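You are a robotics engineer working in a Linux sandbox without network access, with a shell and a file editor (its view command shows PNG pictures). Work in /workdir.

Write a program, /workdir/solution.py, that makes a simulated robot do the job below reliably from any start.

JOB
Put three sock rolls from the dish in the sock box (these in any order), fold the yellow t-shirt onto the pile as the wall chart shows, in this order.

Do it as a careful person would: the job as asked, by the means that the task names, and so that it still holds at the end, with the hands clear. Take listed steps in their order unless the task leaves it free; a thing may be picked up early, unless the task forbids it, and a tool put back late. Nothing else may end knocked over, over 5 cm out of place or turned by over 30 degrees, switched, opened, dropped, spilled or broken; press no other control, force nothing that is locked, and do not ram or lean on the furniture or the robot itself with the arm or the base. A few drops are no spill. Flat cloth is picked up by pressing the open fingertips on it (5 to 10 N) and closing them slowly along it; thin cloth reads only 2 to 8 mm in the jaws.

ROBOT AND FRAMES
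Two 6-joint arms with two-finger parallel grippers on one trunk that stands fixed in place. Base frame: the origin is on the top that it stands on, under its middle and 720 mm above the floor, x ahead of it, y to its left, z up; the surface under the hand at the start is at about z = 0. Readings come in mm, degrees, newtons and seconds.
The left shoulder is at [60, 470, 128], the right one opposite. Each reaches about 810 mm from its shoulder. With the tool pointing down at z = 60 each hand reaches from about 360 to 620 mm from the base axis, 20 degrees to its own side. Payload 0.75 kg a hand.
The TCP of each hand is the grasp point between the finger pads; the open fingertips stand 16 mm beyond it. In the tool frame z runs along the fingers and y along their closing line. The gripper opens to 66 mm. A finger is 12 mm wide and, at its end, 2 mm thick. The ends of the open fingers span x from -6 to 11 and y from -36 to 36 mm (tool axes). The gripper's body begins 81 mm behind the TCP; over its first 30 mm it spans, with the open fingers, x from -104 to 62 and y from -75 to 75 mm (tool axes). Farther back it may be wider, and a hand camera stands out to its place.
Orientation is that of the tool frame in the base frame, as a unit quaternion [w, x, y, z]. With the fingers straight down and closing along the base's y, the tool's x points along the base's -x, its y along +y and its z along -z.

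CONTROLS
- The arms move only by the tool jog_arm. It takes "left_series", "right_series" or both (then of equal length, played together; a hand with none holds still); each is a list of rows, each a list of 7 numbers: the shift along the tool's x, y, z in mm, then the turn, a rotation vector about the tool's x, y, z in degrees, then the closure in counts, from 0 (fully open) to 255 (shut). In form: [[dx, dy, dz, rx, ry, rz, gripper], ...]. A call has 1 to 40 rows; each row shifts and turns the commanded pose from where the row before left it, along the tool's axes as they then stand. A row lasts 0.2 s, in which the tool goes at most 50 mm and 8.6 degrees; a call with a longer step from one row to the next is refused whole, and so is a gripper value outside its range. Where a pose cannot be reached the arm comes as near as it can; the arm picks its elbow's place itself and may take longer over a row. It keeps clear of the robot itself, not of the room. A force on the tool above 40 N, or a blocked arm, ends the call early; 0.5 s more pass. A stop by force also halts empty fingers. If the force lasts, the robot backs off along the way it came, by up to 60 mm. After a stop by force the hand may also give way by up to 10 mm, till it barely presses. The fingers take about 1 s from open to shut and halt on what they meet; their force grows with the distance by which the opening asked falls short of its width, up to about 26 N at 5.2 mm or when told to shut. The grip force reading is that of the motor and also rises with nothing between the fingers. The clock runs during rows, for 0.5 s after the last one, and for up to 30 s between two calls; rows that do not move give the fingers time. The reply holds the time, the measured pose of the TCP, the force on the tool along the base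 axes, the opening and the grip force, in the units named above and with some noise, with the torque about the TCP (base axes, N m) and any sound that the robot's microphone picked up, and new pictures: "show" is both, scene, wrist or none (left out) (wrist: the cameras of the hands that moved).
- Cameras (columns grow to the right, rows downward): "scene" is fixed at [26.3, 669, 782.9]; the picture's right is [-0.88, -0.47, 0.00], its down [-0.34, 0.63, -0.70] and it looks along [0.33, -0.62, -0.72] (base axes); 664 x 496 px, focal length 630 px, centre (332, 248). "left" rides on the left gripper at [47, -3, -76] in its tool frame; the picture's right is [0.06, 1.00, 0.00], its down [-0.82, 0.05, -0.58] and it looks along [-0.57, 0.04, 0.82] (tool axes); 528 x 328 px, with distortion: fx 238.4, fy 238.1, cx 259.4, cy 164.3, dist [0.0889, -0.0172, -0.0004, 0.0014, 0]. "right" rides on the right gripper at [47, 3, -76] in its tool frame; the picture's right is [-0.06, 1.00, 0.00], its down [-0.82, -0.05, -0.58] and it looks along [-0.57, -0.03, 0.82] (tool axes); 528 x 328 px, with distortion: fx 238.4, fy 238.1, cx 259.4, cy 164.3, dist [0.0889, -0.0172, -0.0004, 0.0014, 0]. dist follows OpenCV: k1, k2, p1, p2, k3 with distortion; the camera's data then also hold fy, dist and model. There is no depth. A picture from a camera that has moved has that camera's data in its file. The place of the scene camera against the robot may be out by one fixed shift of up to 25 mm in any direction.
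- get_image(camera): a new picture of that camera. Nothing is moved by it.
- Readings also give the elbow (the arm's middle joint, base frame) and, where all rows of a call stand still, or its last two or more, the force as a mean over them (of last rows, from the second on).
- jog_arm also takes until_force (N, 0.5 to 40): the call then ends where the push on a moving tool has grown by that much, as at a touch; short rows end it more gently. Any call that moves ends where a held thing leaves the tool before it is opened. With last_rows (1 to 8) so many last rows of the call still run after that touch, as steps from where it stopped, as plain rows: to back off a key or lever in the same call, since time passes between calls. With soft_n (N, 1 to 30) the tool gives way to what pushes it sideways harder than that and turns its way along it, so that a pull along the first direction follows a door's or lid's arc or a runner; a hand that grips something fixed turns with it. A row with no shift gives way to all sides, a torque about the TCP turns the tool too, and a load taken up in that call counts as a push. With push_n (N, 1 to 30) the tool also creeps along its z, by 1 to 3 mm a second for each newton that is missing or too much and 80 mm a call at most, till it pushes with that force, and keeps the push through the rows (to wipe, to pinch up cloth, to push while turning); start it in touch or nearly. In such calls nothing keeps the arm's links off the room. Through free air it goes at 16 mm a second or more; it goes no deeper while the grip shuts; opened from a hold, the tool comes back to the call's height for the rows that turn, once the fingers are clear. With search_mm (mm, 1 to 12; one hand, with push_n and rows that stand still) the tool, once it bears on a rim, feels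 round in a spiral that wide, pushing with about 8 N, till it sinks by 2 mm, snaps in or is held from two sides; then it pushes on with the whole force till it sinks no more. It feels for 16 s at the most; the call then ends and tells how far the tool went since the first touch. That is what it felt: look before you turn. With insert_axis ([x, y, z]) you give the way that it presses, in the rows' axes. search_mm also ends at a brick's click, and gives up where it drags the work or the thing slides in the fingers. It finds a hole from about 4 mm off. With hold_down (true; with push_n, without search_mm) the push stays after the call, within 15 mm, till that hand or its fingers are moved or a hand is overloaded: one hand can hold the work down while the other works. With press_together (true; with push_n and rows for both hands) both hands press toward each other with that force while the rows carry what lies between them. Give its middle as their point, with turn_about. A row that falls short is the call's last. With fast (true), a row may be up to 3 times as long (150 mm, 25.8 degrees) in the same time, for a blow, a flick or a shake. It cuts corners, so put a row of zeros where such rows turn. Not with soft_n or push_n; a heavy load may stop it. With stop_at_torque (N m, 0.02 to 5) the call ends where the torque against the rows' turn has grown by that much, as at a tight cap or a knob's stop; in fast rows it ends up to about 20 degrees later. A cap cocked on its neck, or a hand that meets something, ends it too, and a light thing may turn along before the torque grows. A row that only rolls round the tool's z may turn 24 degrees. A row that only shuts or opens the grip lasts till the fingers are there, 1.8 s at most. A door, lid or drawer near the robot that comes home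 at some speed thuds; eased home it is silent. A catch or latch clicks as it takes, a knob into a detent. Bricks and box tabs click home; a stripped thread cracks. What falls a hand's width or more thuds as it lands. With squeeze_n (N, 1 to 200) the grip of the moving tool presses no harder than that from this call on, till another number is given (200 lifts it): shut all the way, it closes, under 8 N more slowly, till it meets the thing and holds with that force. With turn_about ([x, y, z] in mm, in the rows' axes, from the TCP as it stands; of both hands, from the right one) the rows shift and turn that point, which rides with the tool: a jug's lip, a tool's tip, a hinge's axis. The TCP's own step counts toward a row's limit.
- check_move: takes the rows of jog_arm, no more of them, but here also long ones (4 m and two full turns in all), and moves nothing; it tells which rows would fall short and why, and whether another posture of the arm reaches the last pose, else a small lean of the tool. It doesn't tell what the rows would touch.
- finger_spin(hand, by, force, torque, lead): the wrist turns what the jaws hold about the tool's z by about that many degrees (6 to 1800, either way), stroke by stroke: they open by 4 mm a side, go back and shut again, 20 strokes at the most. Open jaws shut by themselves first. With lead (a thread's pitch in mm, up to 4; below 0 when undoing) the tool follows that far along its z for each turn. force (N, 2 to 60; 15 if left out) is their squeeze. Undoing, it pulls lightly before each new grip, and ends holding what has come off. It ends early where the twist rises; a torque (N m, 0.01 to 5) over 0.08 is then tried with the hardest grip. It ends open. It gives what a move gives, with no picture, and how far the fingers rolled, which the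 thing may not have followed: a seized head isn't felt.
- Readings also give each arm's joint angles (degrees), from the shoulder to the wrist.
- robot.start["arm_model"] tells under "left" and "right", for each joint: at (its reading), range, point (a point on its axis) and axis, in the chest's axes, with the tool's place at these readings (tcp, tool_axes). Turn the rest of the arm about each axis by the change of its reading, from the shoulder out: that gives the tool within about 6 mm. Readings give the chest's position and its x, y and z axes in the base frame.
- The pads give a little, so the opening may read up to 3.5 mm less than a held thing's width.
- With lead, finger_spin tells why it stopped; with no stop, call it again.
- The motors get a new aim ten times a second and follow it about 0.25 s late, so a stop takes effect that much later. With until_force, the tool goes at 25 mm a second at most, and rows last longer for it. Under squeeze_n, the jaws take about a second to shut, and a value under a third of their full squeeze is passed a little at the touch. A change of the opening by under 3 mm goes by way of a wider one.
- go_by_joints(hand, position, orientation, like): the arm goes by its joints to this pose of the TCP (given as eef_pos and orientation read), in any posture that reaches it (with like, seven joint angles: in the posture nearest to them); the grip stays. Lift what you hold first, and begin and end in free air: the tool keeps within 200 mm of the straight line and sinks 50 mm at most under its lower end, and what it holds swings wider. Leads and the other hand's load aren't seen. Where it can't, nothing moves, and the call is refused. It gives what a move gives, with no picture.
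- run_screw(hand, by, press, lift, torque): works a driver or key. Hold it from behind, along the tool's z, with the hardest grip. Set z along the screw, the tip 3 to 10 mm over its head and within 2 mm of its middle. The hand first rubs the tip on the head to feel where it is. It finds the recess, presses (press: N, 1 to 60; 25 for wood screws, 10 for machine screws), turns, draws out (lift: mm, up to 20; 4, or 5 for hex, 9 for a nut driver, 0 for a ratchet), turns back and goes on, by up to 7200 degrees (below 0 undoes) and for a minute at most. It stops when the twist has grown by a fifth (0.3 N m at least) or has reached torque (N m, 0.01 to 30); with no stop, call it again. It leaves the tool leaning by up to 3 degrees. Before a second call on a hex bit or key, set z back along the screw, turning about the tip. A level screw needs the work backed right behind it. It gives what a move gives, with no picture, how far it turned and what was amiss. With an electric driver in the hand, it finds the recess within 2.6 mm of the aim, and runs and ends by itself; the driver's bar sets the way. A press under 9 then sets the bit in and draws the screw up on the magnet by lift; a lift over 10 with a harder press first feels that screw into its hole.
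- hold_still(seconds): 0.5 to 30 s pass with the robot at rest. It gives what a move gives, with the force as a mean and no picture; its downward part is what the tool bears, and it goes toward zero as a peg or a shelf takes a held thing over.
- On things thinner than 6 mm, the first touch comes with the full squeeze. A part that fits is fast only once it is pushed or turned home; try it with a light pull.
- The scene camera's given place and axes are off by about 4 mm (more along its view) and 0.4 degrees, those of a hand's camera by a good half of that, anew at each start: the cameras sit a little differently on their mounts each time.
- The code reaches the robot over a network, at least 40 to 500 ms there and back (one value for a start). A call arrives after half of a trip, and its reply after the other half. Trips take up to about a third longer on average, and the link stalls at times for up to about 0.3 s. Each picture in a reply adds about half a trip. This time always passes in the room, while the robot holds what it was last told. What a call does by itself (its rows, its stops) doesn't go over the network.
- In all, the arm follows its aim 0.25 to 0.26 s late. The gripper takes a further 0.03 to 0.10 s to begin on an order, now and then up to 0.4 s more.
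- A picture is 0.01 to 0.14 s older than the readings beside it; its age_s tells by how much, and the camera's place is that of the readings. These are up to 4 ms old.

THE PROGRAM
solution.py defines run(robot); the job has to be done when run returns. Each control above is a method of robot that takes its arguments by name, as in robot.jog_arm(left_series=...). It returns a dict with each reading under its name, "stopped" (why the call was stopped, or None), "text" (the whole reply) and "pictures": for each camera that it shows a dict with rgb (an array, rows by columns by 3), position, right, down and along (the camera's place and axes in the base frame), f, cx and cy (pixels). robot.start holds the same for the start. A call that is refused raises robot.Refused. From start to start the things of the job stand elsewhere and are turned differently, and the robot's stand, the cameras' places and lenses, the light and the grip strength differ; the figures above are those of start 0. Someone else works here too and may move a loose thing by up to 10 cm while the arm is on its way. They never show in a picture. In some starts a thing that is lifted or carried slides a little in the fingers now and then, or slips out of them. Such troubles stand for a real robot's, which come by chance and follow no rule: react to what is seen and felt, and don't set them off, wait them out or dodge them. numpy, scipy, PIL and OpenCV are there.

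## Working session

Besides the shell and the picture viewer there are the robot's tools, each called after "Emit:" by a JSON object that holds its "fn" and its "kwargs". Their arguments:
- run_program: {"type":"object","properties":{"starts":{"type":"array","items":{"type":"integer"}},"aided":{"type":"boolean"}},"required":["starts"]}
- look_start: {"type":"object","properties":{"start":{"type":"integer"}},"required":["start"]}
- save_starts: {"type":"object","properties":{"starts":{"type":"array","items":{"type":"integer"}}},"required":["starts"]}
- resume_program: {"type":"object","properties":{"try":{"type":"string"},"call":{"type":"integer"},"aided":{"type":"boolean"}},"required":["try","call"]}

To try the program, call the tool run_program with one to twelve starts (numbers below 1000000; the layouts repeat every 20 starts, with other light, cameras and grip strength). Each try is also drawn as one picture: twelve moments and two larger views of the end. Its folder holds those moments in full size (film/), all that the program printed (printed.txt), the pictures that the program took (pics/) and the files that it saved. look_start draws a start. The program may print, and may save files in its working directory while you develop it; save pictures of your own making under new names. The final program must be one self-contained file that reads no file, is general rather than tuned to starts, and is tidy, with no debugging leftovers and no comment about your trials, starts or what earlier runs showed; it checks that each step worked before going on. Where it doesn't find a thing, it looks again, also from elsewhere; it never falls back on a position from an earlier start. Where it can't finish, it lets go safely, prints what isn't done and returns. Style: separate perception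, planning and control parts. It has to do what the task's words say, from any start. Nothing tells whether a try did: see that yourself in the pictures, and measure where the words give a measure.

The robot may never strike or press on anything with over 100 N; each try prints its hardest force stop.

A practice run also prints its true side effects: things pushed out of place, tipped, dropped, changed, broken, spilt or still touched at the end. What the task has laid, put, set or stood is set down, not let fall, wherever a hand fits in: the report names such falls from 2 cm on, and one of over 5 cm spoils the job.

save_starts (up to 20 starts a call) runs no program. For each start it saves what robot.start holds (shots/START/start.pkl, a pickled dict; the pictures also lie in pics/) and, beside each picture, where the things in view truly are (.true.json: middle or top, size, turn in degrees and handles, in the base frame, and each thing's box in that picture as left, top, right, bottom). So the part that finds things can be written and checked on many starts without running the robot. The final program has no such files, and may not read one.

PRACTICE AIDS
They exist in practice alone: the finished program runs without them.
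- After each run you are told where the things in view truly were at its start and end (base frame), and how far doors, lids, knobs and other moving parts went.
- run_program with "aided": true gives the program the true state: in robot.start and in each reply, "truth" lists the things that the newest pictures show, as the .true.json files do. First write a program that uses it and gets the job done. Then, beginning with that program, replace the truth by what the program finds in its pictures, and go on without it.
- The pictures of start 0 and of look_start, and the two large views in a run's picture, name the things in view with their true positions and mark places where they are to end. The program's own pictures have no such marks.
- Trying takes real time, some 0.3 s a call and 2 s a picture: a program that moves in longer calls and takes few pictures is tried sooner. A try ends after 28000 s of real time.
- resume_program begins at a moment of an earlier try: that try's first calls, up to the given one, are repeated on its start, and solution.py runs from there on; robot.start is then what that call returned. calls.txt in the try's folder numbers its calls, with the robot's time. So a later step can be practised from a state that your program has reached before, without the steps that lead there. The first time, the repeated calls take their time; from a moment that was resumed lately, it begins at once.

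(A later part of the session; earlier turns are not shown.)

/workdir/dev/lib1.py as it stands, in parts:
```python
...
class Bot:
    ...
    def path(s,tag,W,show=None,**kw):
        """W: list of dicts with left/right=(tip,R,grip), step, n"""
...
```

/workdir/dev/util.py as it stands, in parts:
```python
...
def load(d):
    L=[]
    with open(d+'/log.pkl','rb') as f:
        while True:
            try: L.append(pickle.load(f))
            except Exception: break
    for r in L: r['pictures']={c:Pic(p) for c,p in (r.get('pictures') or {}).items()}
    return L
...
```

```bash
cd /workdir && cat src/40_control.py && cat dev/res.py dev/x9.py
```

```text
# ---------------------------------------------------------------------------
# Control
# ---------------------------------------------------------------------------

WIDE = 66.0  # the jaws' full opening
PRESS = 11.0  # the force reading, friction included, with which fingertips press on cloth
SAFE_HEIGHT = 170.0
ROW_SHIFT, ROW_TURN, ROWS_PER_CALL = 49.5, 8.5, 40

Sample = namedtuple("Sample", "joints gap touching")


class StepFailed(Exception):
    """A step did not have its effect; the job looks again and carries on from what it sees."""


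def standoff(arm, pose):
    """A pose above another one and a little toward the arm's own side."""
    inward = np.clip(200 - arm.side * pose.tip[1], 0, 90)
    return arm.pose(at_height(pose.tip, SAFE_HEIGHT) + [0, arm.side * inward, 0], *attitude_of(pose))


def pressing(arm, pose, gap):
    """The aim at which open fingertips press lightly at a pose; a stretched arm gives more."""
    lowest_corner = np.abs(pose.axes[2, :2]) @ [8.5, gap / 2]
    give = 9 * (length((pose.tip - arm.shoulder)[:2]) / 650) ** 2
    return Pose(pose.tip + (lowest_corner + 1 - give) * UP, pose.axes)


class Hand:
    """One gripper: its readings, its aim, and the rows that lead it there."""

    def __init__(self, name, side, reading):
        self.name, self.side, self.arm = name, side, Arm(side)
        self.reading = reading
        self.gap = self.width if self.width > 15 else 0.0
        self.resync()

    def resync(self):
        """Take the measured pose for the commanded one, as the robot does after a stop."""
        self.command = self.read_pose
        self.joints = self.arm.inverse(self.command)
        self.sense = np.zeros(6)

    def trim(self):
        """At rest in free air, put what the hand is off its aim down to the commanded pose."""
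        implied = self.arm.forward(self.arm.inverse(self.read_pose) + self.lag())
        turned = length(turn_between(implied.axes, self.command.axes)) > 1.8
        self.command = implied if turned else Pose(implied.tip, self.command.axes)

    @property
    def read_pose(self):
        axes = Rotation.from_quat(np.roll(self.reading[self.name + "_orientation"], -1)).as_matrix()
        return Pose(self.reading[self.name + "_eef_pos"] + axes @ TIP, axes)

    @property
    def tip(self):
        return self.arm.forward(self.arm.inverse(self.read_pose) + self.arm.offsets).tip

    @property
    def aim(self):
        return self.arm.forward(self.joints + self.arm.offsets)

    @property
    def attitude(self):
        return attitude_of(self.aim)

    @property
    def holds(self):
        return self.gap == 0 and self.width > 1.4

    @property
    def width(self):
        return self.reading[self.name + "_width"]

    @property
    def force(self):
        now = self.reading[self.name + "_wrist_force"]
        return np.array(self.reading.get(self.name + "_mean force", now))

    def shifted(self, shift):
        return Pose(self.aim.tip + shift, self.aim.axes)

    def lag(self):
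        """By how much the soft joints trail their command, from weight and friction."""
        q, sense = self.joints, self.sense
        lever = np.sin(np.radians([q[1] + Arm.SLANT, q[1] + q[2]])).mean()
        sag = np.array([0, 0.6 - 2.1 * lever, 0.2 * lever - 0.15, 0, 0, 0])
        friction = np.array([0.2, 0.3 + lever, 0.75 - 0.7 * lever, 0.2, 0.2, 0.2])
        return sag + friction * sense

    def next_row(self, sample):
        """The row toward a sample, and whether it gets there."""
        if not sample.touching:
            self.sense = np.clip(self.sense + (sample.joints - self.joints) / 0.3, -1, 1)
        self.joints = sample.joints
        old, new = self.command, self.arm.forward(self.joints + self.lag())
        tcp = old.tip - old.axes @ TIP
        shift = old.axes.T @ (new.tip - new.axes @ TIP - tcp)
        twist = turn_between(old.axes, new.axes)
        if sample.gap != self.gap and length(shift) < 0.5:
            shift[0] += 1.0  # a row that only works the jaws would wait for them
        share = 1 / max(1.0, length(shift) / ROW_SHIFT, length(twist) / ROW_TURN)
        shift, twist = np.round(shift * share, 4), np.round(twist * share, 4)
        axes = old.axes @ turn(*twist)
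        self.command, self.gap = Pose(tcp + old.axes @ shift + axes @ TIP, axes), sample.gap
        counts = int(np.clip(round(255 * (1 - self.gap / WIDE)), 0, 255))
        return [*shift.tolist(), *twist.tolist(), counts], share == 1


class Motion:
    """A path for one or both hands, put together leg by leg and then run."""

    def __init__(self, rig, hands):
        self.rig = rig
        self.samples = [{hand: Sample(hand.joints, hand.gap, False) for hand in hands}]

    def _add(self, rows, joints_at, gap, touching=False):
        last = self.samples[-1]
        for t in np.arange(1, rows + 1) / rows:
            self.samples.append({
                hand: Sample(joints_at[hand](t) if hand in joints_at else was.joints,
                             was.gap if gap is None else was.gap + t * (gap - was.gap), touching)
                for hand, was in last.items()})
        return self

    def line(self, goals, gap=None, step=42.0, rows=1, touching=False):
        """Take the fingertips straight to their poses, by at most step a row."""
        def leg(arm, start, shift, twist):
            return lambda t: arm.inverse(
                Pose(start.tip + t * shift, start.axes @ turn(*t * twist))) - arm.offsets

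        legs = {}
        for hand, goal in goals.items():
            start = hand.arm.forward(self.samples[-1][hand].joints + hand.arm.offsets)
            shift, twist = goal.tip - start.tip, turn_between(start.axes, goal.axes)
            rows = max(rows, int(np.ceil(max(length(shift) / step, length(twist) / 8))))
            legs[hand] = leg(hand.arm, start, shift, twist)
        return self._add(rows, legs, gap, touching)

    def swing(self, goals, gap=None):
        """Go to the poses through free air with every joint turning evenly."""
        def leg(start, end):
            return lambda t: start + t * (end - start)

        legs, rows = {}, 1
        for hand, goal in goals.items():
            legs[hand] = leg(self.samples[-1][hand].joints, hand.arm.inverse(goal) - hand.arm.offsets)
            way = [hand.arm.forward(legs[hand](t)) for t in np.linspace(0, 1, 7)]
            for a, b in zip(way, way[1:]):
                pace = max(length(b.tip - a.tip) / 46, length(turn_between(a.axes, b.axes)) / 8.2)
                rows = max(rows, int(np.ceil(6 * pace)))
        return self._add(rows, legs, gap)

    def rest(self, rows=2, gap=None):
        return self._add(rows, {}, gap)

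    def settle(self):
        """Run a path that ends in free air, and trim the hands there."""
        self.rest(1).run()
        for hand in self.samples[-1]:
            hand.trim()

    def run(self, keep_hold=True, **options):
        todo = self.samples[1:]
        holders = [hand for hand, sample in self.samples[-1].items() if hand.holds and sample.gap == 0]
        while todo:
            series, done_before, done = {hand: [] for hand in todo[0]}, [], 0
            while done < len(todo) and len(done_before) < ROWS_PER_CALL:
                steps = {hand: hand.next_row(sample) for hand, sample in todo[done].items()}
                for hand, (row, _) in steps.items():
                    series[hand].append(row)
                done_before.append(done)
                done += all(arrived for _, arrived in steps.values())
            stop = self.rig.jog(series, **options)
            if stop:
                row = re.search(r"row (\d+)", stop)
                done = done_before[min(int(row.group(1)), len(done_before)) - 1 if row else -1]
                for hand in series:
                    hand.command, hand.gap = hand.read_pose, todo[done][hand].gap
            blocked = stop and "left the tool" not in stop
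            if blocked or (keep_hold and not all(hand.holds for hand in holders)):
                for hand in series if stop else []:
                    hand.resync()
                raise StepFailed(stop if blocked else "the hold has slipped")
            todo = todo[done:]


class Rig:
    """The robot with its two hands."""

    def __init__(self, robot):
        self.robot = robot
        self.left, self.right = Hand("left", 1, robot.start), Hand("right", -1, robot.start)
        self.hands = (self.left, self.right)

    @property
    def span(self):
        return length(self.left.tip - self.right.tip)

    @property
    def time(self):
        return self.left.reading["time_s"]

    def motion(self, hands):
        return Motion(self, hands)

    def jog(self, series, **options):
        """Run rows, and tell why if they did not get through."""
        rows = {hand.name + "_series": rows for hand, rows in series.items()}
        try:
            reply = self.robot.jog_arm(**rows, **options)
        except self.robot.Refused as refusal:
            return f"refused: {refusal}"
        for hand in self.hands:
            hand.reading = reply
            if f"{hand.name} hand out of reach" in reply["text"]:
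                hand.trim()
        shortfall = max(map(float, re.findall(r"short by ([\d.]+) mm", reply["text"])), default=0)
        if shortfall: log("SHORT", shortfall)  #DEV
        return reply["stopped"] or ("out of reach" if shortfall > 25 else None)

    def look(self, hand):
        picture = self.robot.get_image(camera=hand.name)["pictures"][hand.name]
        return View(picture, hand.arm, hand.arm.inverse(hand.read_pose), hand.width)

    def look_from(self, poses):
        """Rise clear of the table, go to the poses with open jaws and take their pictures."""
        self.rise(self.motion(poses), poses).swing(poses, gap=WIDE).rest(1).run()
        return [self.look(hand) for hand in poses]

    def postures(self, q):
        return {hand: hand.arm.forward(hand.arm.mirrored(q)) for hand in self.hands}

    def survey(self):
        """Look round the room, and learn from it where the hands and their cameras truly are."""
        arms, views = [hand.arm for hand in self.hands], []
        for change in (0, 3):
            for q in SURVEY + [OVERVIEW]:
                with suppress(StepFailed):
                    views += self.look_from(self.postures(np.add(q, change)))
            agreeing = calibrate(views, arms)
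            log("calib", agreeing, *[np.r_[a.offsets, a.camera_error] for a in arms])  #DEV
            if agreeing > 1200:
                break
        for arm in arms:
            learn_table_tint(views, arm)
        save_state(arms)  #DEV

    @staticmethod
    def rise(motion, hands):
        low = {hand: standoff(hand.arm, hand.aim) for hand in hands if hand.aim.tip[2] < SAFE_HEIGHT - 10}
        return motion.line(low) if low else motion

    def make_room_for(self, hands):
        """Take a hand that has no part in the next step out of the way."""
        for hand in set(self.hands) - set(hands):
            if hand.side * hand.aim.tip[1] < 250 and hand.aim.tip[2] < 550:
                aside = hand.arm.pose(np.array([330.0, 300.0 * hand.side, 260.0]), *hand.attitude)
                self.rise(self.motion([hand]), [hand]).swing({hand: aside}).run()

    def approach(self, poses, gap=WIDE):
        """Come down on poses from above and from each hand's own side."""
        motion = self.rise(self.motion(poses), poses)
        motion.swing({hand: standoff(hand.arm, pose) for hand, pose in poses.items()}, gap=gap)
        motion.line(poses).settle()

    def press(self, hands, force, step):
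        """Bring hands that touch the table to about this force on it, going down by steps at most."""
        for _ in range(4):
            lacking = {hand: force - hand.force[2] for hand in hands}
            deeper = {hand: hand.shifted(-UP * np.clip(lack, lack / 4, step))
                      for hand, lack in lacking.items() if not -6 < lack < 2.5}
            if not deeper:
                break
            self.motion(deeper).line(deeper, touching=True).rest().run()

    def pinch(self, poses, gap, shifts):
        """Press the open fingertips on the cloth and shut them along it, moving on by the shifts."""
        above = {hand: Pose(pose.tip + 32 * UP, pose.axes) for hand, pose in poses.items()}
        down = {hand: pressing(hand.arm, pose, gap) for hand, pose in poses.items()}
        self.motion(poses).line(above, gap=gap, rows=2).line(down, step=12).rest().run()
        self.press(poses, PRESS, 6.0)
        shut = {hand: hand.shifted(shifts[hand]) for hand in poses}
        self.motion(poses).line(shut, gap=0.0, rows=int(gap / 5), touching=True).rest().run(squeeze_n=200)

    def scoop(self, hand, edge, frame, extra):
        """Grip all layers at the right edge of folded cloth: one finger pins them, the other goes under."""
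        tilt, last_tilt, gap, depth = 15, 35, 42 + extra, 25 + extra
        half_out, half_up = direction(tilt)[:2] * gap / 2

        def pose(inside, z):
            tip = at_height(edge, half_up + z) + frame.across * (half_out + inside)
            return {hand: side_pose(hand.arm, tip, frame, tilt)}

        self.approach(pose(-10, 60), gap=gap)
        self.motion([hand]).line(pose(-8, 32), step=14).settle()
        self.motion([hand]).line(pose(-6, 6), step=9).line(pose(-6, -2), step=5).rest().run()
        self.press([hand], 9.0, 2.5)
        tip = hand.aim.tip + frame.across * (depth + 6 - half_out) - UP * (half_up - 2 - last_tilt / 10)
        shut = {hand: side_pose(hand.arm, tip, frame, last_tilt)}
        self.motion(shut).line(shut, gap=0.0, rows=7, touching=True).rest().run(squeeze_n=200)

    def withdraw(self, ways, gap, far):
        """Open the jaws, draw them off the cloth along the ways, and rise upright."""
        def moved(distance, z, lean):
            return {hand: hand.arm.pose(hand.aim.tip + distance * way + z * UP,
                                        *np.multiply(hand.attitude, [1, 1, lean]))
                    for hand, way in ways.items()}

        motion = self.motion(ways).line(moved(4, 6, 1), gap=gap, rows=3)
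        motion.line(moved(far, 8, 0.6), step=12).line(moved(far, 70, 0), step=25).run()

    def let_go(self, shifts, sweep=1.0, gap=22.0):
        """Open while moving on by the shifts, stroke farther that way, and rise."""
        def moved(share, z):
            return {hand: hand.arm.pose(hand.aim.tip + share * shift + z * UP, *hand.attitude)
                    for hand, shift in shifts.items()}

        motion = self.motion(shifts).line(moved(1, 0), gap=gap, rows=3)
        motion.line(moved(1 + sweep, 0), step=15).line(moved(1 + sweep, 70)).run()
P=dict(roll=(140,20))
def cheat_face(job,shirt):
    if START<0: return True
    S=job.rig.robot.truth.get('small yellow t-shirt')
    if S: c=np.array(S['own_corners']); log('FACEDOWN',np.cross(S['neck']-c[0],c[1]-c[0])[2]>0,*shirt.origin[:2].round(1),round(shirt.yaw,1))
def save_state(arms):
    if START>=0: pickle.dump({'arms':[np.r_[a.offsets,a.camera_error,a.table_tint] for a in arms]},open('state.pkl','wb'))
def restore(robot,src):
    rig=Rig(robot); st=pickle.load(open('/workdir/runs/'+src+'/state.pkl','rb'))
    if START>=0: pickle.dump(st,open('state.pkl','wb'))
    for h,v in zip(rig.hands,st['arms']): h.arm.offsets,h.arm.camera_error,h.arm.table_tint=v[:6],v[6:12],v[12:]
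    return ShirtJob(rig)
class Out(Exception): pass
def limit(robot,job,n):
    _l=job.look; c=[0]
    def look():
        _l(); c[0]+=1
        if START<0 or c[0]>n: raise Out()
    job.look=look
def run(robot):
    k=abs(START)//20; P.update(land=[(28,0,-6),(0,22,-6),(28,22,-6),(15,10,8)][k%4],cap=[20,35,28][k%3],hemfirst=k%3==2); log('P',0,P['land'],P['cap'])
    rig=Rig(robot); rig.survey(); job=ShirtJob(rig); job.out_of_time=True
    if START>=0: limit(robot,job,9)
    try: job.run()
    except (StepFailed,Out) as t: print(t)
```

```bash
cd /workdir && cat src/20_perception.py
```

```text
# ---------------------------------------------------------------------------
# Perception: pictures and calibration
# ---------------------------------------------------------------------------

# A finger's corners in tool axes, y counted outward from its pad.
FINGER = np.array([[-7, -1.5, 17], [12, -1.5, 17], [-7, 4, 17], [12, 4, 17],
                   [-40, 10, -58], [31, 6, -58], [-40, 40, -58], [31, 30, -58]], float)


def disc(radius):
    return cv2.getStructuringElement(cv2.MORPH_ELLIPSE, (2 * radius + 1,) * 2)


def opened(mask, radius):
    return cv2.morphologyEx(mask.astype(np.uint8), cv2.MORPH_OPEN, disc(radius)) > 0


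def grown(mask, radius):
    return cv2.dilate(mask.astype(np.uint8), disc(radius)) > 0


def blobs(mask, least):
    """The connected parts of a mask with at least so many cells, largest first."""
    _, labels, stats, _ = cv2.connectedComponentsWithStats(mask.astype(np.uint8))
    sizes = stats[:, cv2.CC_STAT_AREA]
    return [labels == k for k in np.argsort(-sizes) if k > 0 and sizes[k] >= least]


class View:
    """A hand camera's picture, placed by the arm's calibrated joints."""

    def __init__(self, picture, arm, joints, gap):
        self.rgb, self.arm, self.joints = np.asarray(picture["rgb"]), arm, joints
        self.lens = np.array([[picture["f"], 0, picture["cx"]], [0, picture["fy"], picture["cy"]],
                              [0, 0, 1]], float)
        self.distortion = np.array(picture["dist"], float)
        tool = arm.forward(joints)
        self.mount = Pose(tool.axes.T @ (picture["position"] - tool.tip),
                          tool.axes.T @ np.array([picture[k] for k in ("right", "down", "along")]).T)
        self.clear = self._clear_of_fingers(gap)
        self.glare = self.rgb[..., 0] >= 250  # redder than the picture can show

    def camera(self):
        tool = self.arm.forward(self.joints + self.arm.offsets)
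        twist, shift = self.arm.camera_error.reshape(2, 3)
        return tool.tip + tool.axes @ (self.mount.tip + shift), tool.axes @ self.mount.axes @ turn(*twist)

    def _pixels(self, seen):
        """Pixels of points given in the camera's axes."""
        flat = seen[..., :2] / np.maximum(seen[..., 2:], 1.0)
        r2 = np.minimum((flat * flat).sum(-1, keepdims=True), 3.0)
        flat = flat * (1 + self.distortion[0] * r2 + self.distortion[1] * r2 * r2)
        return flat * self.lens.diagonal()[:2] + self.lens[:2, 2]

    def _clear_of_fingers(self, gap):
        clear = np.pad(np.ones(np.subtract(self.rgb.shape[:2], 2), np.uint8), 1)
        for side in (1, -1):
            corners = (FINGER + [0, gap / 2, 0]) * [1, side, 1] - TIP
            pixels = self._pixels((corners - self.mount.tip) @ self.mount.axes)
            cv2.fillConvexPoly(clear, cv2.convexHull(pixels.astype(np.int32)), 0)
        return clear > 0

    def project(self, points):
        origin, axes = self.camera()
        return self._pixels((points - origin) @ axes)

    def bearings(self, pixels):
        """Unit rays through pixels, in the camera's axes."""
        flat = cv2.undistortPoints(np.reshape(pixels, (-1, 1, 2)).astype(float), self.lens, self.distortion)
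        rays = np.c_[flat[:, 0], np.ones(len(flat))]
        return rays / np.linalg.norm(rays, axis=1, keepdims=True)

    def tints(self):
        """The log ratios red to green and green to blue, which shadows hardly change."""
        return -np.diff(np.log(cv2.GaussianBlur(self.rgb.astype(np.float32), (0, 0), 0.8) + 6))

    def robot_parts(self):
        """Pixels that show the fingers or something else dark and grey."""
        red, yellow = np.moveaxis(self.tints(), 2, 0)
        dark = (self.rgb.max(2) < 62) & (np.abs(red - 0.1) < 0.22) & (np.abs(yellow - 0.1) < 0.25)
        return ~self.clear | opened(dark, 3)

    def sample(self, image, points):
        """The image's values where the points of a two-dimensional array appear; 0 outside."""
        pixels = np.clip(self.project(points), -9, 9999).astype(np.float32)
        return cv2.remap(image.astype(np.float32), pixels[..., 0], pixels[..., 1], cv2.INTER_LINEAR)


def common_rays(views):
    """Pairs of rays to the same spot from two views, as view indices and bearings."""
    sift, matcher = cv2.SIFT_create(nfeatures=900, contrastThreshold=0.02), cv2.BFMatcher()
    features = {}
    for index, view in enumerate(views):
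        usable = ~grown(view.robot_parts(), 5)
        points, marks = sift.detectAndCompute(view.rgb[..., 1].copy(), usable.astype(np.uint8))
        if len(points) > 1:
            features[index] = view.bearings([p.pt for p in points]), np.sqrt(marks)
    pairs = []
    for i, j in combinations(features, 2):
        for best, second in matcher.knnMatch(features[i][1], features[j][1], k=2):
            if best.distance < 0.75 * second.distance:
                pairs.append((i, j, features[i][0][best.queryIdx], features[j][0][best.trainIdx]))
    return [np.array(column) for column in zip(*pairs)]


def calibrate(views, arms):
    """Set the joint and camera errors at which the rays to common spots meet; tell how many do."""
    first, second, bearings_a, bearings_b = common_rays(views)
    likely = np.tile([0.8, 0.4, 0.4, 2.0, 1.5, 2.5] + [0.15] * 3 + [1.5] * 3, len(arms))

    def misses(errors):
        for arm, part in zip(arms, errors.reshape(-1, 2, 6)):
            arm.offsets, arm.camera_error = part
        origins, axes = map(np.array, zip(*(view.camera() for view in views)))
        a = np.einsum("nij,nj->ni", axes[first], bearings_a)
        b = np.einsum("nij,nj->ni", axes[second], bearings_b)
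        base = origins[second] - origins[first]
        plane_a, plane_b = np.cross(base, a), np.cross(base, b)
        return np.degrees((plane_a * b).sum(1) / np.sqrt((plane_a ** 2 + plane_b ** 2).sum(1) + 1))

    errors = np.zeros(len(likely))
    for slack in (4.0, 2.0, 1.0, 0.5, 0.3, 0.2, 0.2, 0.2):
        excess = (misses(errors) / slack) ** 2
        weights = 1 / (slack * np.sqrt((1 + excess) * (1 + excess / 4)))
        errors = least_squares(lambda x: np.r_[weights * misses(x), x / likely], errors,
                               x_scale=likely, max_nfev=4).x
    return int((np.abs(misses(errors)) < 0.3).sum())


# ---------------------------------------------------------------------------
# Perception: things on the table
# ---------------------------------------------------------------------------

CELL = 2.0
GRID = np.stack(np.meshgrid(np.arange(-60, 690, CELL), np.arange(-640, 590, CELL), 0.0,
                            indexing="ij"), -1)[:, :, 0]

# Positive where a pixel's tints, less the table's, are those of the colour.
COLOURS = {
    "yellow": lambda red, yellow: yellow - 0.27,
    "red": lambda red, yellow: np.minimum(red - 0.36, -yellow),
    "pink": lambda red, yellow: np.minimum(red - 0.05, -yellow - 0.22),
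    "blue": lambda red, yellow: -red - 0.36,
    "neither shirt nor table": lambda red, yellow: np.maximum(-red - 0.25, -yellow - 0.17),
}
SOCK_AREA, SOCK_MIDDLE, BOX_RIM, PILE_TOP = 2500.0, 22.0, 55.0, 42.0

# The spread shirt's outline on one side, along and across from the middle of the hem.
HALF_WIDTH, SHIRT_LENGTH = 156.0, 428.0
HEM_END = [(0, 0), (0, HALF_WIDTH), (110, HALF_WIDTH)]
INSIDE_FLANK = [(110, 148), (258, 148), (380, 126)]
COLLAR_END = [(415, 0), (SHIRT_LENGTH, 55), (398, 120)]
SLEEVE_TIP = (325, 232)
HALF_SHIRT = np.array([(0, 0), (0, HALF_WIDTH), (245, HALF_WIDTH), (245, 182), SLEEVE_TIP, (392, 133),
                       (SHIRT_LENGTH, 55), (415, 0)])

NECKLINE_SHOWS = 1.1
PILE_ROUNDING = 1.05  # how much larger a shirt of the pile is than its rounded top looks

Block = namedtuple("Block", "frame length width")


def learn_table_tint(views, arm):
    red, yellow, clear, glare = np.array([
        view.sample(np.dstack([view.tints(), view.clear, view.glare]), GRID[80:350:4, 50:570:4])
        for view in views if view.arm is arm]).T
    usual = np.median(yellow[clear > 0.99])
    bare = (clear > 0.99) & (np.abs(yellow - usual) < 0.08)
    arm.table_tint = np.array([np.median(red[bare & (glare <= glare[bare].min())]), usual])


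def colour_score(view, colour):
    red, yellow = np.moveaxis(view.tints() - view.arm.table_tint, 2, 0)
    return COLOURS[colour](red + 0.35 * (view.glare & (yellow < -0.2)), yellow)


def colour_at(view, colour, points):
    """For a two-dimensional array of points: 1 where the colour shows, -1 where another, 0 unseen."""
    layers = view.sample(np.dstack([colour_score(view, colour), ~grown(view.robot_parts(), 1)]), points)
    return (np.sign(layers[..., 0]) * (layers[..., 1] > 0.99)).astype(np.int8)


def top_view(view, colour, z=0.0):
    """Where the colour shows on the table's grid, raised to a height."""
    return colour_at(view, colour, GRID + z * UP)


def agreed(views, colour, z):
    """Where some view shows the colour and none shows another."""
    seen = np.array([top_view(view, colour, z) for view in views])
    return (seen.max(0) > 0) & (seen.min(0) >= 0)


def cells_at(points):
    cells = np.clip((np.asarray(points)[..., :2] - GRID[0, 0, :2]) / CELL, 0, np.subtract(GRID.shape[:2], 1))
    return tuple(cells.round().astype(int).T)


def outline_points(*polylines):
    """Evenly spaced (along, across) points on half outlines and on their mirror images."""
    legs = [np.linspace(a, b, int(length(np.subtract(b, a)) / 10), endpoint=False)
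            for line in polylines for a, b in zip(line, line[1:])]
    return np.concatenate(legs + [leg * [1, -1] for leg in legs])


class Patch:
    """A connected area on the table's grid."""

    def __init__(self, mask):
        self.mask = mask
        self.area, self.centre = mask.sum() * CELL ** 2, GRID[mask].mean(0)
        contours, _ = cv2.findContours(mask.astype(np.uint8), cv2.RETR_EXTERNAL, cv2.CHAIN_APPROX_NONE)
        self.contour = max(contours, key=len)
        self.rim = tuple(self.contour[:, 0, ::-1].T)
        self.outline = GRID[self.rim]

    def corners(self):
        hull = cv2.approxPolyDP(cv2.convexHull(self.contour), 5 / CELL, True)
        return GRID[tuple(hull[:, 0, ::-1].T)]

    def covers(self, points):
        return self.mask[cells_at(points)]

    def extreme(self, toward, near=None, within=np.inf):
        """The outline's farthest point in a direction, optionally only of those near a place."""
        points = self.outline
        if near is not None:
            distances = np.linalg.norm(points - at_height(near), axis=1)
            points = points[distances <= max(within, distances.min() + 5)]
        return points[points @ toward >= (points @ toward).max() - 1.5].mean(0)

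    def exit(self, start, toward):
        """Where a line through a point, followed in a direction, last leaves the patch."""
        line = Frame(start, heading(toward))
        along, across = line.local(self.outline)
        return line.point(along[np.abs(across) <= np.abs(across).min() + 3].max())

    def fit(self, frame, template):
        """The frame near the given one that lays the template on the outline, and the gaps."""
        tree = cKDTree(self.outline)

        def gaps(x):
            return tree.query(Frame(x, x[2]).place(template))[0]

        x = minimize(lambda x: np.log1p((gaps(x) / 6) ** 2).mean(), [*frame.origin[:2], frame.yaw],
                     method="Nelder-Mead", options={"xatol": 0.1, "initial_simplex": np.add(
                         [*frame.origin[:2], frame.yaw], np.eye(4, 3) * [8, 8, 2])}).x
        return Frame(x, x[2]), gaps(x)


def largest_patch(mask, least_area):
    parts = blobs(opened(mask, 1), least_area / CELL ** 2)
    return Patch(parts[0]) if parts else None


def find_block(view, colour, low, high):
    """The rectangle round a coloured thing that reaches from one height to another."""
    seen = top_view(view, colour, high)
    patch = largest_patch(seen > 0, 14000)
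    if patch is None:
        return None
    upper = patch.outline[~grown(seen == 0, 2)[patch.rim]]
    if len(upper) < 0.85 * len(patch.outline):
        return None
    origin = view.camera()[0]
    lower = origin + (upper - origin) * (origin[2] - low) / (origin[2] - high)

    def reaches(yaw):
        """How far the outline's rays are sure to be from the middle, toward the four sides."""
        sides = np.array([direction(yaw + angle) for angle in (0, 90, 180, 270)]).T
        return np.minimum((upper - patch.centre) @ sides, (lower - patch.centre) @ sides)

    yaw = cv2.minAreaRect(patch.outline[:, :2].astype(np.float32))[2]
    yaw = least_squares(lambda x: (reaches(x[0]) - x[1:]).max(1),
                        [yaw, *np.percentile(reaches(yaw), 92, axis=0)], loss="cauchy", f_scale=2).x[0]
    front, left, back, right = np.percentile(reaches(yaw), 97, axis=0)
    middle = Frame(patch.centre, yaw).point((front - back) / 2, (left - right) / 2)
    if front + back > left + right:
        return Block(Frame(middle, yaw), front + back, left + right)
    return Block(Frame(middle, yaw + 90), left + right, front + back)


def find_box(view):
    return find_block(view, "blue", 0.0, BOX_RIM)


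def find_socks(view):
    """A frame for each sock roll that is seen whole, along its length."""
    seen, socks = top_view(view, "red", SOCK_MIDDLE), []
    unseen = grown(view.sample(view.clear, GRID + SOCK_MIDDLE * UP) < 0.99, 1)
    for blob in blobs(opened(seen > 0, 2), 0.5 * SOCK_AREA / CELL ** 2):
        points = GRID[blob]
        ray = unit(view.camera()[0] - points.mean(0))
        count = max(1, round(len(points) * CELL ** 2 * ray[2] / SOCK_AREA))
        if count > 3 or unseen[blob].sum() > 12:
            continue
        _, labels, _ = cv2.kmeans(points.astype(np.float32), count, None,
                                  (cv2.TERM_CRITERIA_MAX_ITER, 20, 0), 4, cv2.KMEANS_PP_CENTERS)
        for part in (points[labels[:, 0] == k] for k in range(count)):
            slant = ray[:2] / ray[2] * 9.0  # the roll's height smears it along the line of sight
            spread = np.cov(part[:, :2].T) - np.outer(slant, slant)
            socks.append(Frame(part.mean(0), heading(np.linalg.eigh(spread)[1][:, 1])))
    return socks


def find_neckline(view, shirt, z=3.0, leeway=14):
    """How clearly a thin dark line follows the deep curve of the collar's front, and where across."""
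    half = 56 + leeway
    spots = np.stack(np.meshgrid(np.arange(320.0, 420), np.arange(-half, half + 1), indexing="ij"), -1)
    shade = np.log(view.sample(view.rgb[..., 1], shirt.place(spots) + z * UP) + 6)
    lines = cv2.GaussianBlur(shade, (0, 0), 3.0) - cv2.GaussianBlur(shade, (0, 0), 1.2)
    across, middles = np.arange(-36, 37), np.arange(-leeway, leeway + 1, 2)
    curves = [[lines[low + (bend * across ** 2).astype(int), half + middle + across] for middle in middles]
              for low in range(42 - leeway, 40 + leeway) for bend in (0.009, 0.011, 0.0135)]
    strengths = np.percentile(curves, 35, axis=2).max(0) / max(np.median(np.abs(lines)), 1e-3)
    return strengths.max(), middles[strengths.argmax()]


def find_collar(view, folded, z):
    """The neckline at the end that a folded shirt's frame points at."""
    return find_neckline(view, Frame(folded.frame.point(folded.length / 2 - SHIRT_LENGTH), folded.frame.yaw), z, 24)


def find_pile(view):
    """The top shirt of the pile, its frame pointing at the collar."""
    pile = find_block(view, "pink", PILE_TOP - 16, PILE_TOP - 5)
    if pile is None:
        return None
    size = np.multiply(pile[1:], PILE_ROUNDING)
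    ways_round = [Block(Frame(pile.frame.origin, pile.frame.yaw + angle), *size) for angle in (0, 180)]
    return max(ways_round, key=lambda block: find_collar(view, block, PILE_TOP - 2))


class Clutter:
    """Where other things stand on the table. What the shirt covers stays as it was last seen."""

    def __init__(self):
        self.distances = np.full(GRID.shape[:2], np.inf)

    def update(self, views, cloth):
        taken = opened(agreed(views, "neither shirt nor table", 8.0), 3)
        taken |= (self.distances == 0) & grown(cloth.mask, 3)
        self.distances = CELL * cv2.distanceTransform((~taken).astype(np.uint8), cv2.DIST_L2, 5)

    def room(self, points):
        return self.distances[cells_at(points)]


# ---------------------------------------------------------------------------
# Perception: the shirt
# ---------------------------------------------------------------------------

def find_cloth(views, z=4.0):
    return largest_patch(agreed(views, "yellow", z), 6000)


def hangs_under(view, tip):
    """Whether cloth hangs in the air under a point."""
    spots = np.array([[tip + [x, 0, -z] for x in range(-90, 91, 10)] for z in range(200, 321, 20)])
    return (colour_at(view, "yellow", spots) > 0).mean() > 0.1


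def refine_cloth(cloth, view, z=4.0):
    """The footprint with what a view from close by shows of it put in."""
    seen = top_view(view, "yellow", z)
    near = np.linalg.norm(GRID - at_height(view.camera()[0]), axis=2) < 150
    return largest_patch(np.where(near & (seen != 0), seen > 0, cloth.mask), 6000) or cloth


def find_lie(cloth):
    """The frame of the whole shirt that contains the cloth and shares most of its outline."""
    corner = np.array([-400, -600])
    polygon = (np.r_[HALF_SHIRT, HALF_SHIRT[::-1] * [1, -1]] - corner) / CELL
    inside = cv2.fillPoly(np.zeros((600, 600), np.uint8), [polygon[:, ::-1].astype(np.int32)], 1)
    depth, distance = (CELL * cv2.distanceTransform(mask, cv2.DIST_L2, 5) for mask in (inside, 1 - inside))
    merit = np.exp(-((depth + distance) / 11) ** 2) - np.clip((distance - 8) / 20, 0, 1.5)
    centres = np.stack(np.meshgrid(range(110, 350, 8), range(-96, 97, 8)), -1).reshape(-1, 1, 2)
    fits = []
    for frame in (Frame(cloth.centre, yaw) for yaw in range(0, 360, 6)):
        cells = np.clip((np.transpose(frame.local(cloth.outline[::6])) + centres - corner) / CELL, 0, 599)
        merits = merit[tuple(cells.astype(int).T)].mean(0)
        fits.append((merits.max(), Frame(frame.point(*-centres[merits.argmax(), 0]), frame.yaw)))
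    return max(fits, key=lambda fit: fit[0])[1]


def find_hem(cloth):
    """A frame at a square end of the hem's width that faces the robot, pointing into the cloth."""
    best, least = None, 6.5
    for a, b in combinations(cloth.corners() if cloth.area > 65000 else [], 2):
        frame = Frame((a + b) / 2, wrap(heading(b - a) + 90, 180))
        if (abs(length(b - a) - 2 * HALF_WIDTH) < 50 and abs(frame.yaw) < 40
                and frame.local(cloth.outline)[0].min() > -45):
            frame, gaps = cloth.fit(frame, outline_points(HEM_END))
            if gaps.mean() < least:
                best, least = frame, gaps.mean()
    log("hem", best and (round(least, 1), best.origin, round(best.yaw)), cloth.area)  #DEV
    return best


def find_flat_shirt(cloth, hem, slack):
    """The frame from the hem's middle toward the collar, if the body lies flat."""
    frame, gaps = cloth.fit(hem, outline_points(HEM_END, COLLAR_END))
    lacking = 1 - cloth.covers(frame.place(outline_points(INSIDE_FLANK))).mean()
    log("body", frame.origin, round(frame.yaw, 1), gaps.mean().round(1), round(lacking, 2))  #DEV
    return frame if gaps.mean() < 4.5 * slack and lacking < 0.07 * slack ** 2 else None


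def edge_distance(view, start, outward):
    """How far from a point the cloth ends in a direction, seen from close by; None if hidden."""
    spots = np.stack(np.meshgrid(np.arange(45.0, 140), np.arange(-30.0, 31, 5)), -1)
    seen = colour_at(view, "yellow", Frame(start, heading(outward)).place(spots) + 11 * UP)
    ends = [spots[0, k, 0] for line in seen for k in np.flatnonzero(np.diff(line) == -2)[-1:]]
    return float(np.median(ends)) if len(ends) > 3 else None


def find_oblong(cloth, yaw):
    """The rectangle of folded cloth, pointing roughly at a yaw, and how far the outline strays."""
    def strays(x):
        along, across = Frame(x, x[2]).local(cloth.outline)
        return np.maximum(np.abs(along) - x[3], np.abs(across) - x[4])

    reaches = np.percentile(np.abs(Frame(cloth.centre, yaw).local(cloth.outline)), 80, axis=1)
    x = least_squares(strays, [*cloth.centre[:2], yaw, *reaches], loss="cauchy", f_scale=3).x
    frame = Frame(x, x[2])
    collar = np.percentile(frame.local(cloth.outline)[0], 98)
    log("OBLONG", frame.point((collar - x[3]) / 2)[:2], np.array([frame.yaw, collar + x[3], 2 * x[4], strays(x).max(), strays(x).min()]))  #DEV
    return Block(Frame(frame.point((collar - x[3]) / 2), x[2]), collar + x[3], 2 * x[4]), strays(x).max()


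def long_axis(cloth, yaw):
    """The heading of the cloth's longer side that is nearer to a yaw."""
    _, (first, second), angle = cv2.minAreaRect(cloth.outline[:, :2].astype(np.float32))
    return yaw + wrap(angle + 90 * (second > first) - yaw, 180)


def find_upper_face(views, cloth, base):
    """Points on the cloth, at the heights above a base at which the views agree."""
    def grain(view):
        shade = np.log(view.rgb[..., :2].astype(np.float32) + 6).mean(2)
        fine = cv2.GaussianBlur(shade, (0, 0), 0.7) - cv2.GaussianBlur(shade, (0, 0), 3.0)
        return np.dstack([np.tanh(fine / 0.03), ~grown(view.robot_parts(), 4)])

    window = tuple(slice(max(0, cells.min() - 5), cells.max() + 5) for cells in cloth.rim)
    grains, heights, mismatch = [grain(view) for view in views], np.arange(-4.0, 72, 2), []
    for z in base + heights:
        seen = [view.sample(image, GRID[window] + z * UP).T for view, image in zip(views, grains)]
        sums = sum((a[1] * b[1] > 0.99) * np.array([(a[0] - b[0]) ** 2, a[0] ** 2 + b[0] ** 2])
                   for a, b in combinations(seen, 2))
        mismatch.append(np.divide(*gaussian_filter(sums + 1e-7, (0, 2.6, 2.6))).T)
    best = (mismatch + gaussian_filter(mismatch, (2, 6, 6))).argmin(0)
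    inner = ~grown(~cloth.mask, 6)[window]
    return GRID[window][inner] + gaussian_filter(median_filter(heights[best], 7), 1.5)[inner, None] * UP


Packet = namedtuple("Packet", "frame length width stray lump peak collar bare cloth")


def find_packet(views, yaw, base):
    """The folded shirt on a base: its rectangle, what sticks out and stands up, its collar's offset."""
    cloth = find_cloth(views[-1:], base + 18)
    if cloth is None:
        return None
    block, stray = find_oblong(cloth, yaw)
    face = find_upper_face(views, cloth, base)
    peak = face[face[:, 2].argmax()]
    strength, collar = find_collar(views[-1], block, base + 16)
    log("PACKET", base, np.array([*block[1:], stray, cloth.area / block[1] / block[2] * 100, peak[2], np.median(face[:, 2]), strength, collar]))  #DEV
    pink = GRID[opened(top_view(views[-1], "pink", base) > 0, 1)]
    bare = (np.linalg.norm(pink - cloth.centre, axis=1) < 220).sum() * CELL ** 2
    return Packet(*block, stray, peak[2] - np.median(face[:, 2]), peak,
                  collar if strength > NECKLINE_SHOWS else np.inf, bare, cloth)
```

```bash
cd /workdir && ls runs | tail -40 | tr '\n' ' ' && python3 dev/stages2.py 'runs/022_*' 9; ls tmp/m.png; cat dev/stages2.py
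```

```text
020_start404 020_start434 020_start455 020_start477 021_start482 021_start505 021_start527 021_start548 021_start570 021_start594 021_start615 021_start637 021_start659 021_start668 021_start694 021_start719 022_start722 022_start727 022_start730 022_start745 022_start748 022_start754 022_start775 022_start777 022_start779 022_start782 022_start788 022_start790 023_start1010 023_start1034 023_start802 023_start825 023_start847 023_start868 023_start890 023_start914 023_start935 023_start957 023_start979 023_start982 tmp/m.png
"""stages2.py runs cols: table inspect, pile first/last in pile frame (with true pile box)"""
import sys; sys.path.insert(0,'/workdir/dev')
from util import *; from mont import mont
import solution as S
S.log=lambda *a:0
def rect(v,F,z,h=145,w=128):
    sp=np.stack(np.meshgrid(np.arange(h,-h,-1.),np.arange(w,-w,-1.),indexing='ij'),-1)
    im=v.sample(v.rgb[...,::-1],F.place(sp)+z*S.UP); im=im*170/np.median(im[90:190,80:170,1]); im=np.clip(im,0,255).astype(np.uint8)
    cv2.rectangle(im,(w-94,h-114),(w+94,h+114),(255,255,255),1); return im
ims=[];lab=[]
for d in runs(sys.argv[1]):
    L=load(d); A=arms_of(S,d); txt=open(d+'/log.txt').read(); m=re.findall(r'^pile \[ *(\S+) +(\S+).*?\] (\S+)',txt,re.M)
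    n0=[r['n'] for r in L if 'fold_in_half' in r['tag']]
    if not m: continue
    x,y,a=map(float,m[-1]); F=S.Frame((x,y),a); I=[r for r in L if 'inspect img' in r['tag'] and r['n']>n0[-1]][2::3]
    if not I: continue
    v=view(S,I[0],'right',A['right']); b,_=S.find_oblong(S.find_cloth([v],18),a); Pp=re.findall('^P 0 (.*)',txt,re.M)
    ims.append(rect(v,b.frame,18)); lab.append(name(d)[3:]+' '+''.join(Pp).replace(', ',','))
    for r in ([I[min(1,len(I)-1)]] if len(sys.argv)<4 else [])+[I[-1]]: ims.append(rect(view(S,r,'right',A['right']),F,58)); lab.append(str(r['n']))
mont(ims,'/workdir/tmp/m.png',int(sys.argv[2]),0.85,lab)Traceback (most recent call last):
  File "/workdir/dev/stages2.py", line 20, in <module>
    mont(ims,'/workdir/tmp/m.png',int(sys.argv[2]),0.85,lab)
    ~~~~^^^^^^^^^^^^^^^^^^^^^^^^^^^^^^^^^^^^^^^^^^^^^^^^^^^^
  File "/workdir/dev/mont.py", line 4, in mont
    H=max(i.shape[0] for i in ims); W=max(i.shape[1] for i in ims)
ValueError: max() iterable argument is empty
```

```bash
cd /workdir && python3 dev/stages2.py '022_*' 9; cat dev/util.py | head -60
```

```text
import pickle,numpy as np,cv2,glob,re,json,sys
sys.path.insert(0,'/workdir')
from scipy.spatial.transform import Rotation as Rot
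np.set_printoptions(precision=1,suppress=True,linewidth=220)
class Pic(dict):
    def __getitem__(s,k):
        v=dict.__getitem__(s,k)
        return cv2.imdecode(v,1) if k=='rgb' and v.ndim<3 else v
def load(d):
    L=[]
    with open(d+'/log.pkl','rb') as f:
        while True:
            try: L.append(pickle.load(f))
            except Exception: break
    for r in L: r['pictures']={c:Pic(p) for c,p in (r.get('pictures') or {}).items()}
    return L
def runs(pats): return [g for pat in pats.split(',') for g in sorted(glob.glob('/workdir/runs/'+pat))]
def name(d): return d.split('/')[-1].replace('_start','s')
def truth0(d):
    s=int(d.split('start')[-1])%20; T={}
    for f in glob.glob(f'/workdir/shots/{s}/pics/*.true.json'):
        for t in json.load(open(f))['things']: T[(t['name'],str(t.get('centre')))]=t
    return list(T.values())
def q2R(q): return Rot.from_quat([q[1],q[2],q[3],q[0]]).as_matrix()
def camR(p): return np.array([p['right'],p['down'],p['along']]).T
def D(p): return np.array(p.get('dist',np.zeros(5)),float)
def project(p,P):
    c=(np.asarray(P,float)-p['position'])@camR(p); z=np.maximum(c[...,2],1e-3); x=c[...,0]/z; y=c[...,1]/z
    k1,k2,p1,p2,k3=D(p); r2=np.minimum(x*x+y*y,3); g=1+k1*r2+k2*r2*r2
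    xd=x*g+2*p1*x*y+p2*(r2+2*x*x); yd=y*g+p1*(r2+2*y*y)+2*p2*x*y
    uv=np.stack([xd*p['f']+p['cx'],yd*p.get('fy',p['f'])+p['cy']],-1); uv[(c[...,2]<1)|(r2>=3)]=-1e4
    return uv
def top(p,x0=-50,x1=750,y0=-650,y1=650,res=2,z=0):
    X,Y=np.meshgrid(np.arange(x1,x0,-res),np.arange(y1,y0,-res),indexing='ij')
    uv=project(p,np.stack([X,Y,X*0+z],-1)).astype(np.float32)
    return cv2.remap(p['rgb'][...,::-1],uv[...,0],uv[...,1],cv2.INTER_CUBIC)
def view(S,r,h,arm=None):
    hand=S.Hand(h,1 if h=='left' else -1,r)
    if arm is None: arm=hand.arm; arm.offsets=r.get('offsets',{}).get(h,np.zeros(6))
    return S.View(r['pictures'][h],arm,hand.joints,hand.width)
def fixed(r,h):
    """picture with calibrated camera place"""
    from kin import fk,ik
    p=Pic(r['pictures'][h])
    if h=='scene' or 'offsets' not in r: return p
    q=ik(h,np.array(r[h+'_eef_pos']),q2R(r[h+'_orientation'])); P0,R0=fk(h,q); P1,R1=fk(h,q+r['offsets'][h]); M=R1@R0.T
    p['position']=P1+M@(p['position']-P0)
    for k in('right','down','along'): p[k]=M@p[k]
    return p
def arms_of(S,d):
    st=pickle.load(open(d+'/state.pkl','rb')); A={}
    for h,s,v in zip(('left','right'),(1,-1),st['arms']):
        a=A[h]=S.Arm(s); a.offsets,a.camera_error,a.table_tint=v[:6],v[6:12],v[12:]
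    return A
def looks(S,d):
    """(n, [left,right] views, truth) for each overview look"""
    L=load(d); A=arms_of(S,d)
    for i,r in enumerate(L):
        if re.match('snap look',r['tag']) and 'left' in L[i-2]['pictures'] and 'right' in L[i-1]['pictures']:
            T=[t for q in L[i-2:i+1] for t in q.get('truth') or [] if 'yellow' in t['name']]/workdir/dev/stages2.py:8: RuntimeWarning: invalid value encountered in divide
  im=v.sample(v.rgb[...,::-1],F.place(sp)+z*S.UP); im=im*170/np.median(im[90:190,80:170,1]); im=np.clip(im,0,255).astype(np.uint8)
/workdir/dev/stages2.py:8: RuntimeWarning: invalid value encountered in cast
  im=v.sample(v.rgb[...,::-1],F.place(sp)+z*S.UP); im=im*170/np.median(im[90:190,80:170,1]); im=np.clip(im,0,255).astype(np.uint8)
```

View /workdir/tmp/m.png

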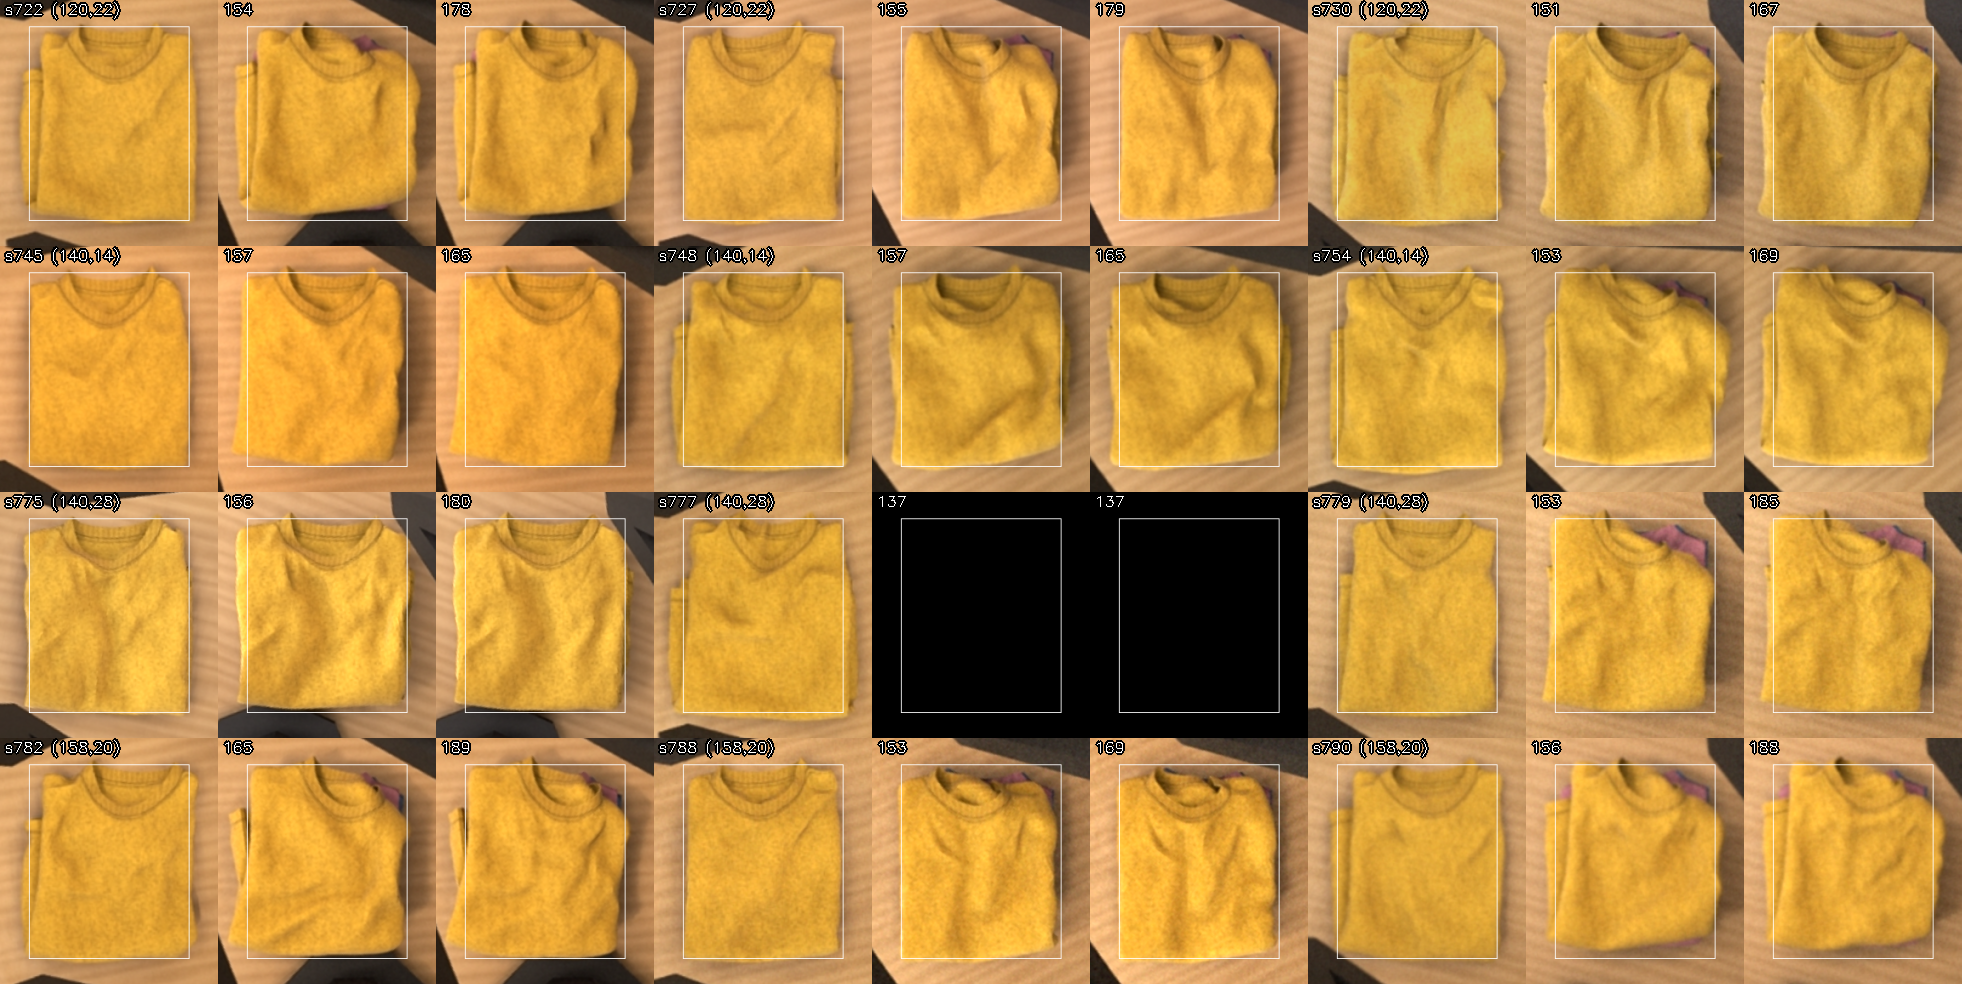

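```bash
cd /workdir && cat dev/show.py | head -50; grep -n "snap\|stack" runs/022_start779/calls.txt | head -30; python3 - <<'E'
import sys; sys.path.insert(0,'dev')
from util import *
L=load('runs/022_start779')
for r in L[130:160]: print(r['n'],r['tag'][:70],list(r['pictures']))
E
```

```text
"""show.py runs cols scale cam:tagregex[:slice] ... ; top/topl/topr rectified table; pile(l/r) rectified pile; crop/cropp scene crops"""
import sys,re; sys.path.insert(0,'/workdir/dev')
from util import *; from mont import mont
ims=[];lab=[]
for d in runs(sys.argv[1]):
  L=load(d); out=[]
  for a in sys.argv[4:]:
    c,t,*sl=a.split(':',2); k={'top':'scene','topl':'left','topr':'right','crop':'scene','cropp':'scene','pile':'right','zoomp':'scene'}.get(c,c)
    R=[r for r in L if re.search(t,f"{r['n']} {r['tag']}") and k in r['pictures']]
    if sl: R=eval(f'R[{sl[0]}]')
    for r in R:
        p=fixed(r,k)
        pile=np.array([t for t in truth0(d) if 'pink' in t['name']][0]['centre'])
        if c.startswith('top'): im=top(p,50,680,-330,250,1.5)
        elif c=='pile': im=top(p,pile[0]-175,pile[0]+175,pile[1]-165,pile[1]+165,1,45)
        elif c in('crop','cropp','zoomp'):
            C=[330,-50,60] if c=='crop' else pile+[0,50,70] if c=='cropp' else pile+[0,0,15]; u,v=project(p,C); s=p['f']/np.linalg.norm(p['position']-C)*{'crop':620,'cropp':560,'zoomp':340}[c]/528
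            im=cv2.warpAffine(p['rgb'][...,::-1],np.array([[s,0,u-264*s],[0,s,v-190*s]]),(528,380),flags=cv2.INTER_CUBIC|cv2.WARP_INVERSE_MAP)
        else: im=p['rgb'][...,::-1].copy()
        out.append((r['n'],len(out),im,f"{name(d)[3:]} {r['n']} {r['tag'].replace('snap ','')[-22:]}"))
  for o in sorted(out,key=lambda o:o[:2]): ims.append(o[2]); lab.append(o[3])
print(len(ims)); mont(ims,'/workdir/tmp/m.png',int(sys.argv[2]),float(sys.argv[3]),lab)
130 snap look ['scene']
131 fold_and_stack.inspect []
132 fold_and_stack.inspect img ['right']
133 fold_and_stack.inspect []
134 fold_and_stack.inspect img ['right']
135 fold_and_stack.inspect []
136 fold_and_stack.inspect img ['right']
137 fold_and_stack.find_pile []
138 fold_and_stack.find_pile img ['right']
139 fold_and_stack.find_pile []
140 fold_and_stack.find_pile img ['right']
141 approach.settle []
142 scoop.settle []
143 stack.scoop []
144 stack.scoop []
145 fold_and_stack.stack []
146 fold_and_stack.stack []
147 stack.withdraw []
148 smooth.inspect []
149 smooth.inspect img ['right']
150 smooth.inspect []
151 smooth.inspect img ['right']
152 smooth.inspect []
153 smooth.inspect img ['right']
154 approach.settle []
155 smooth.pat []
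156 smooth.inspect []
157 smooth.inspect img ['right']
158 smooth.inspect []
159 smooth.inspect img ['right']
```

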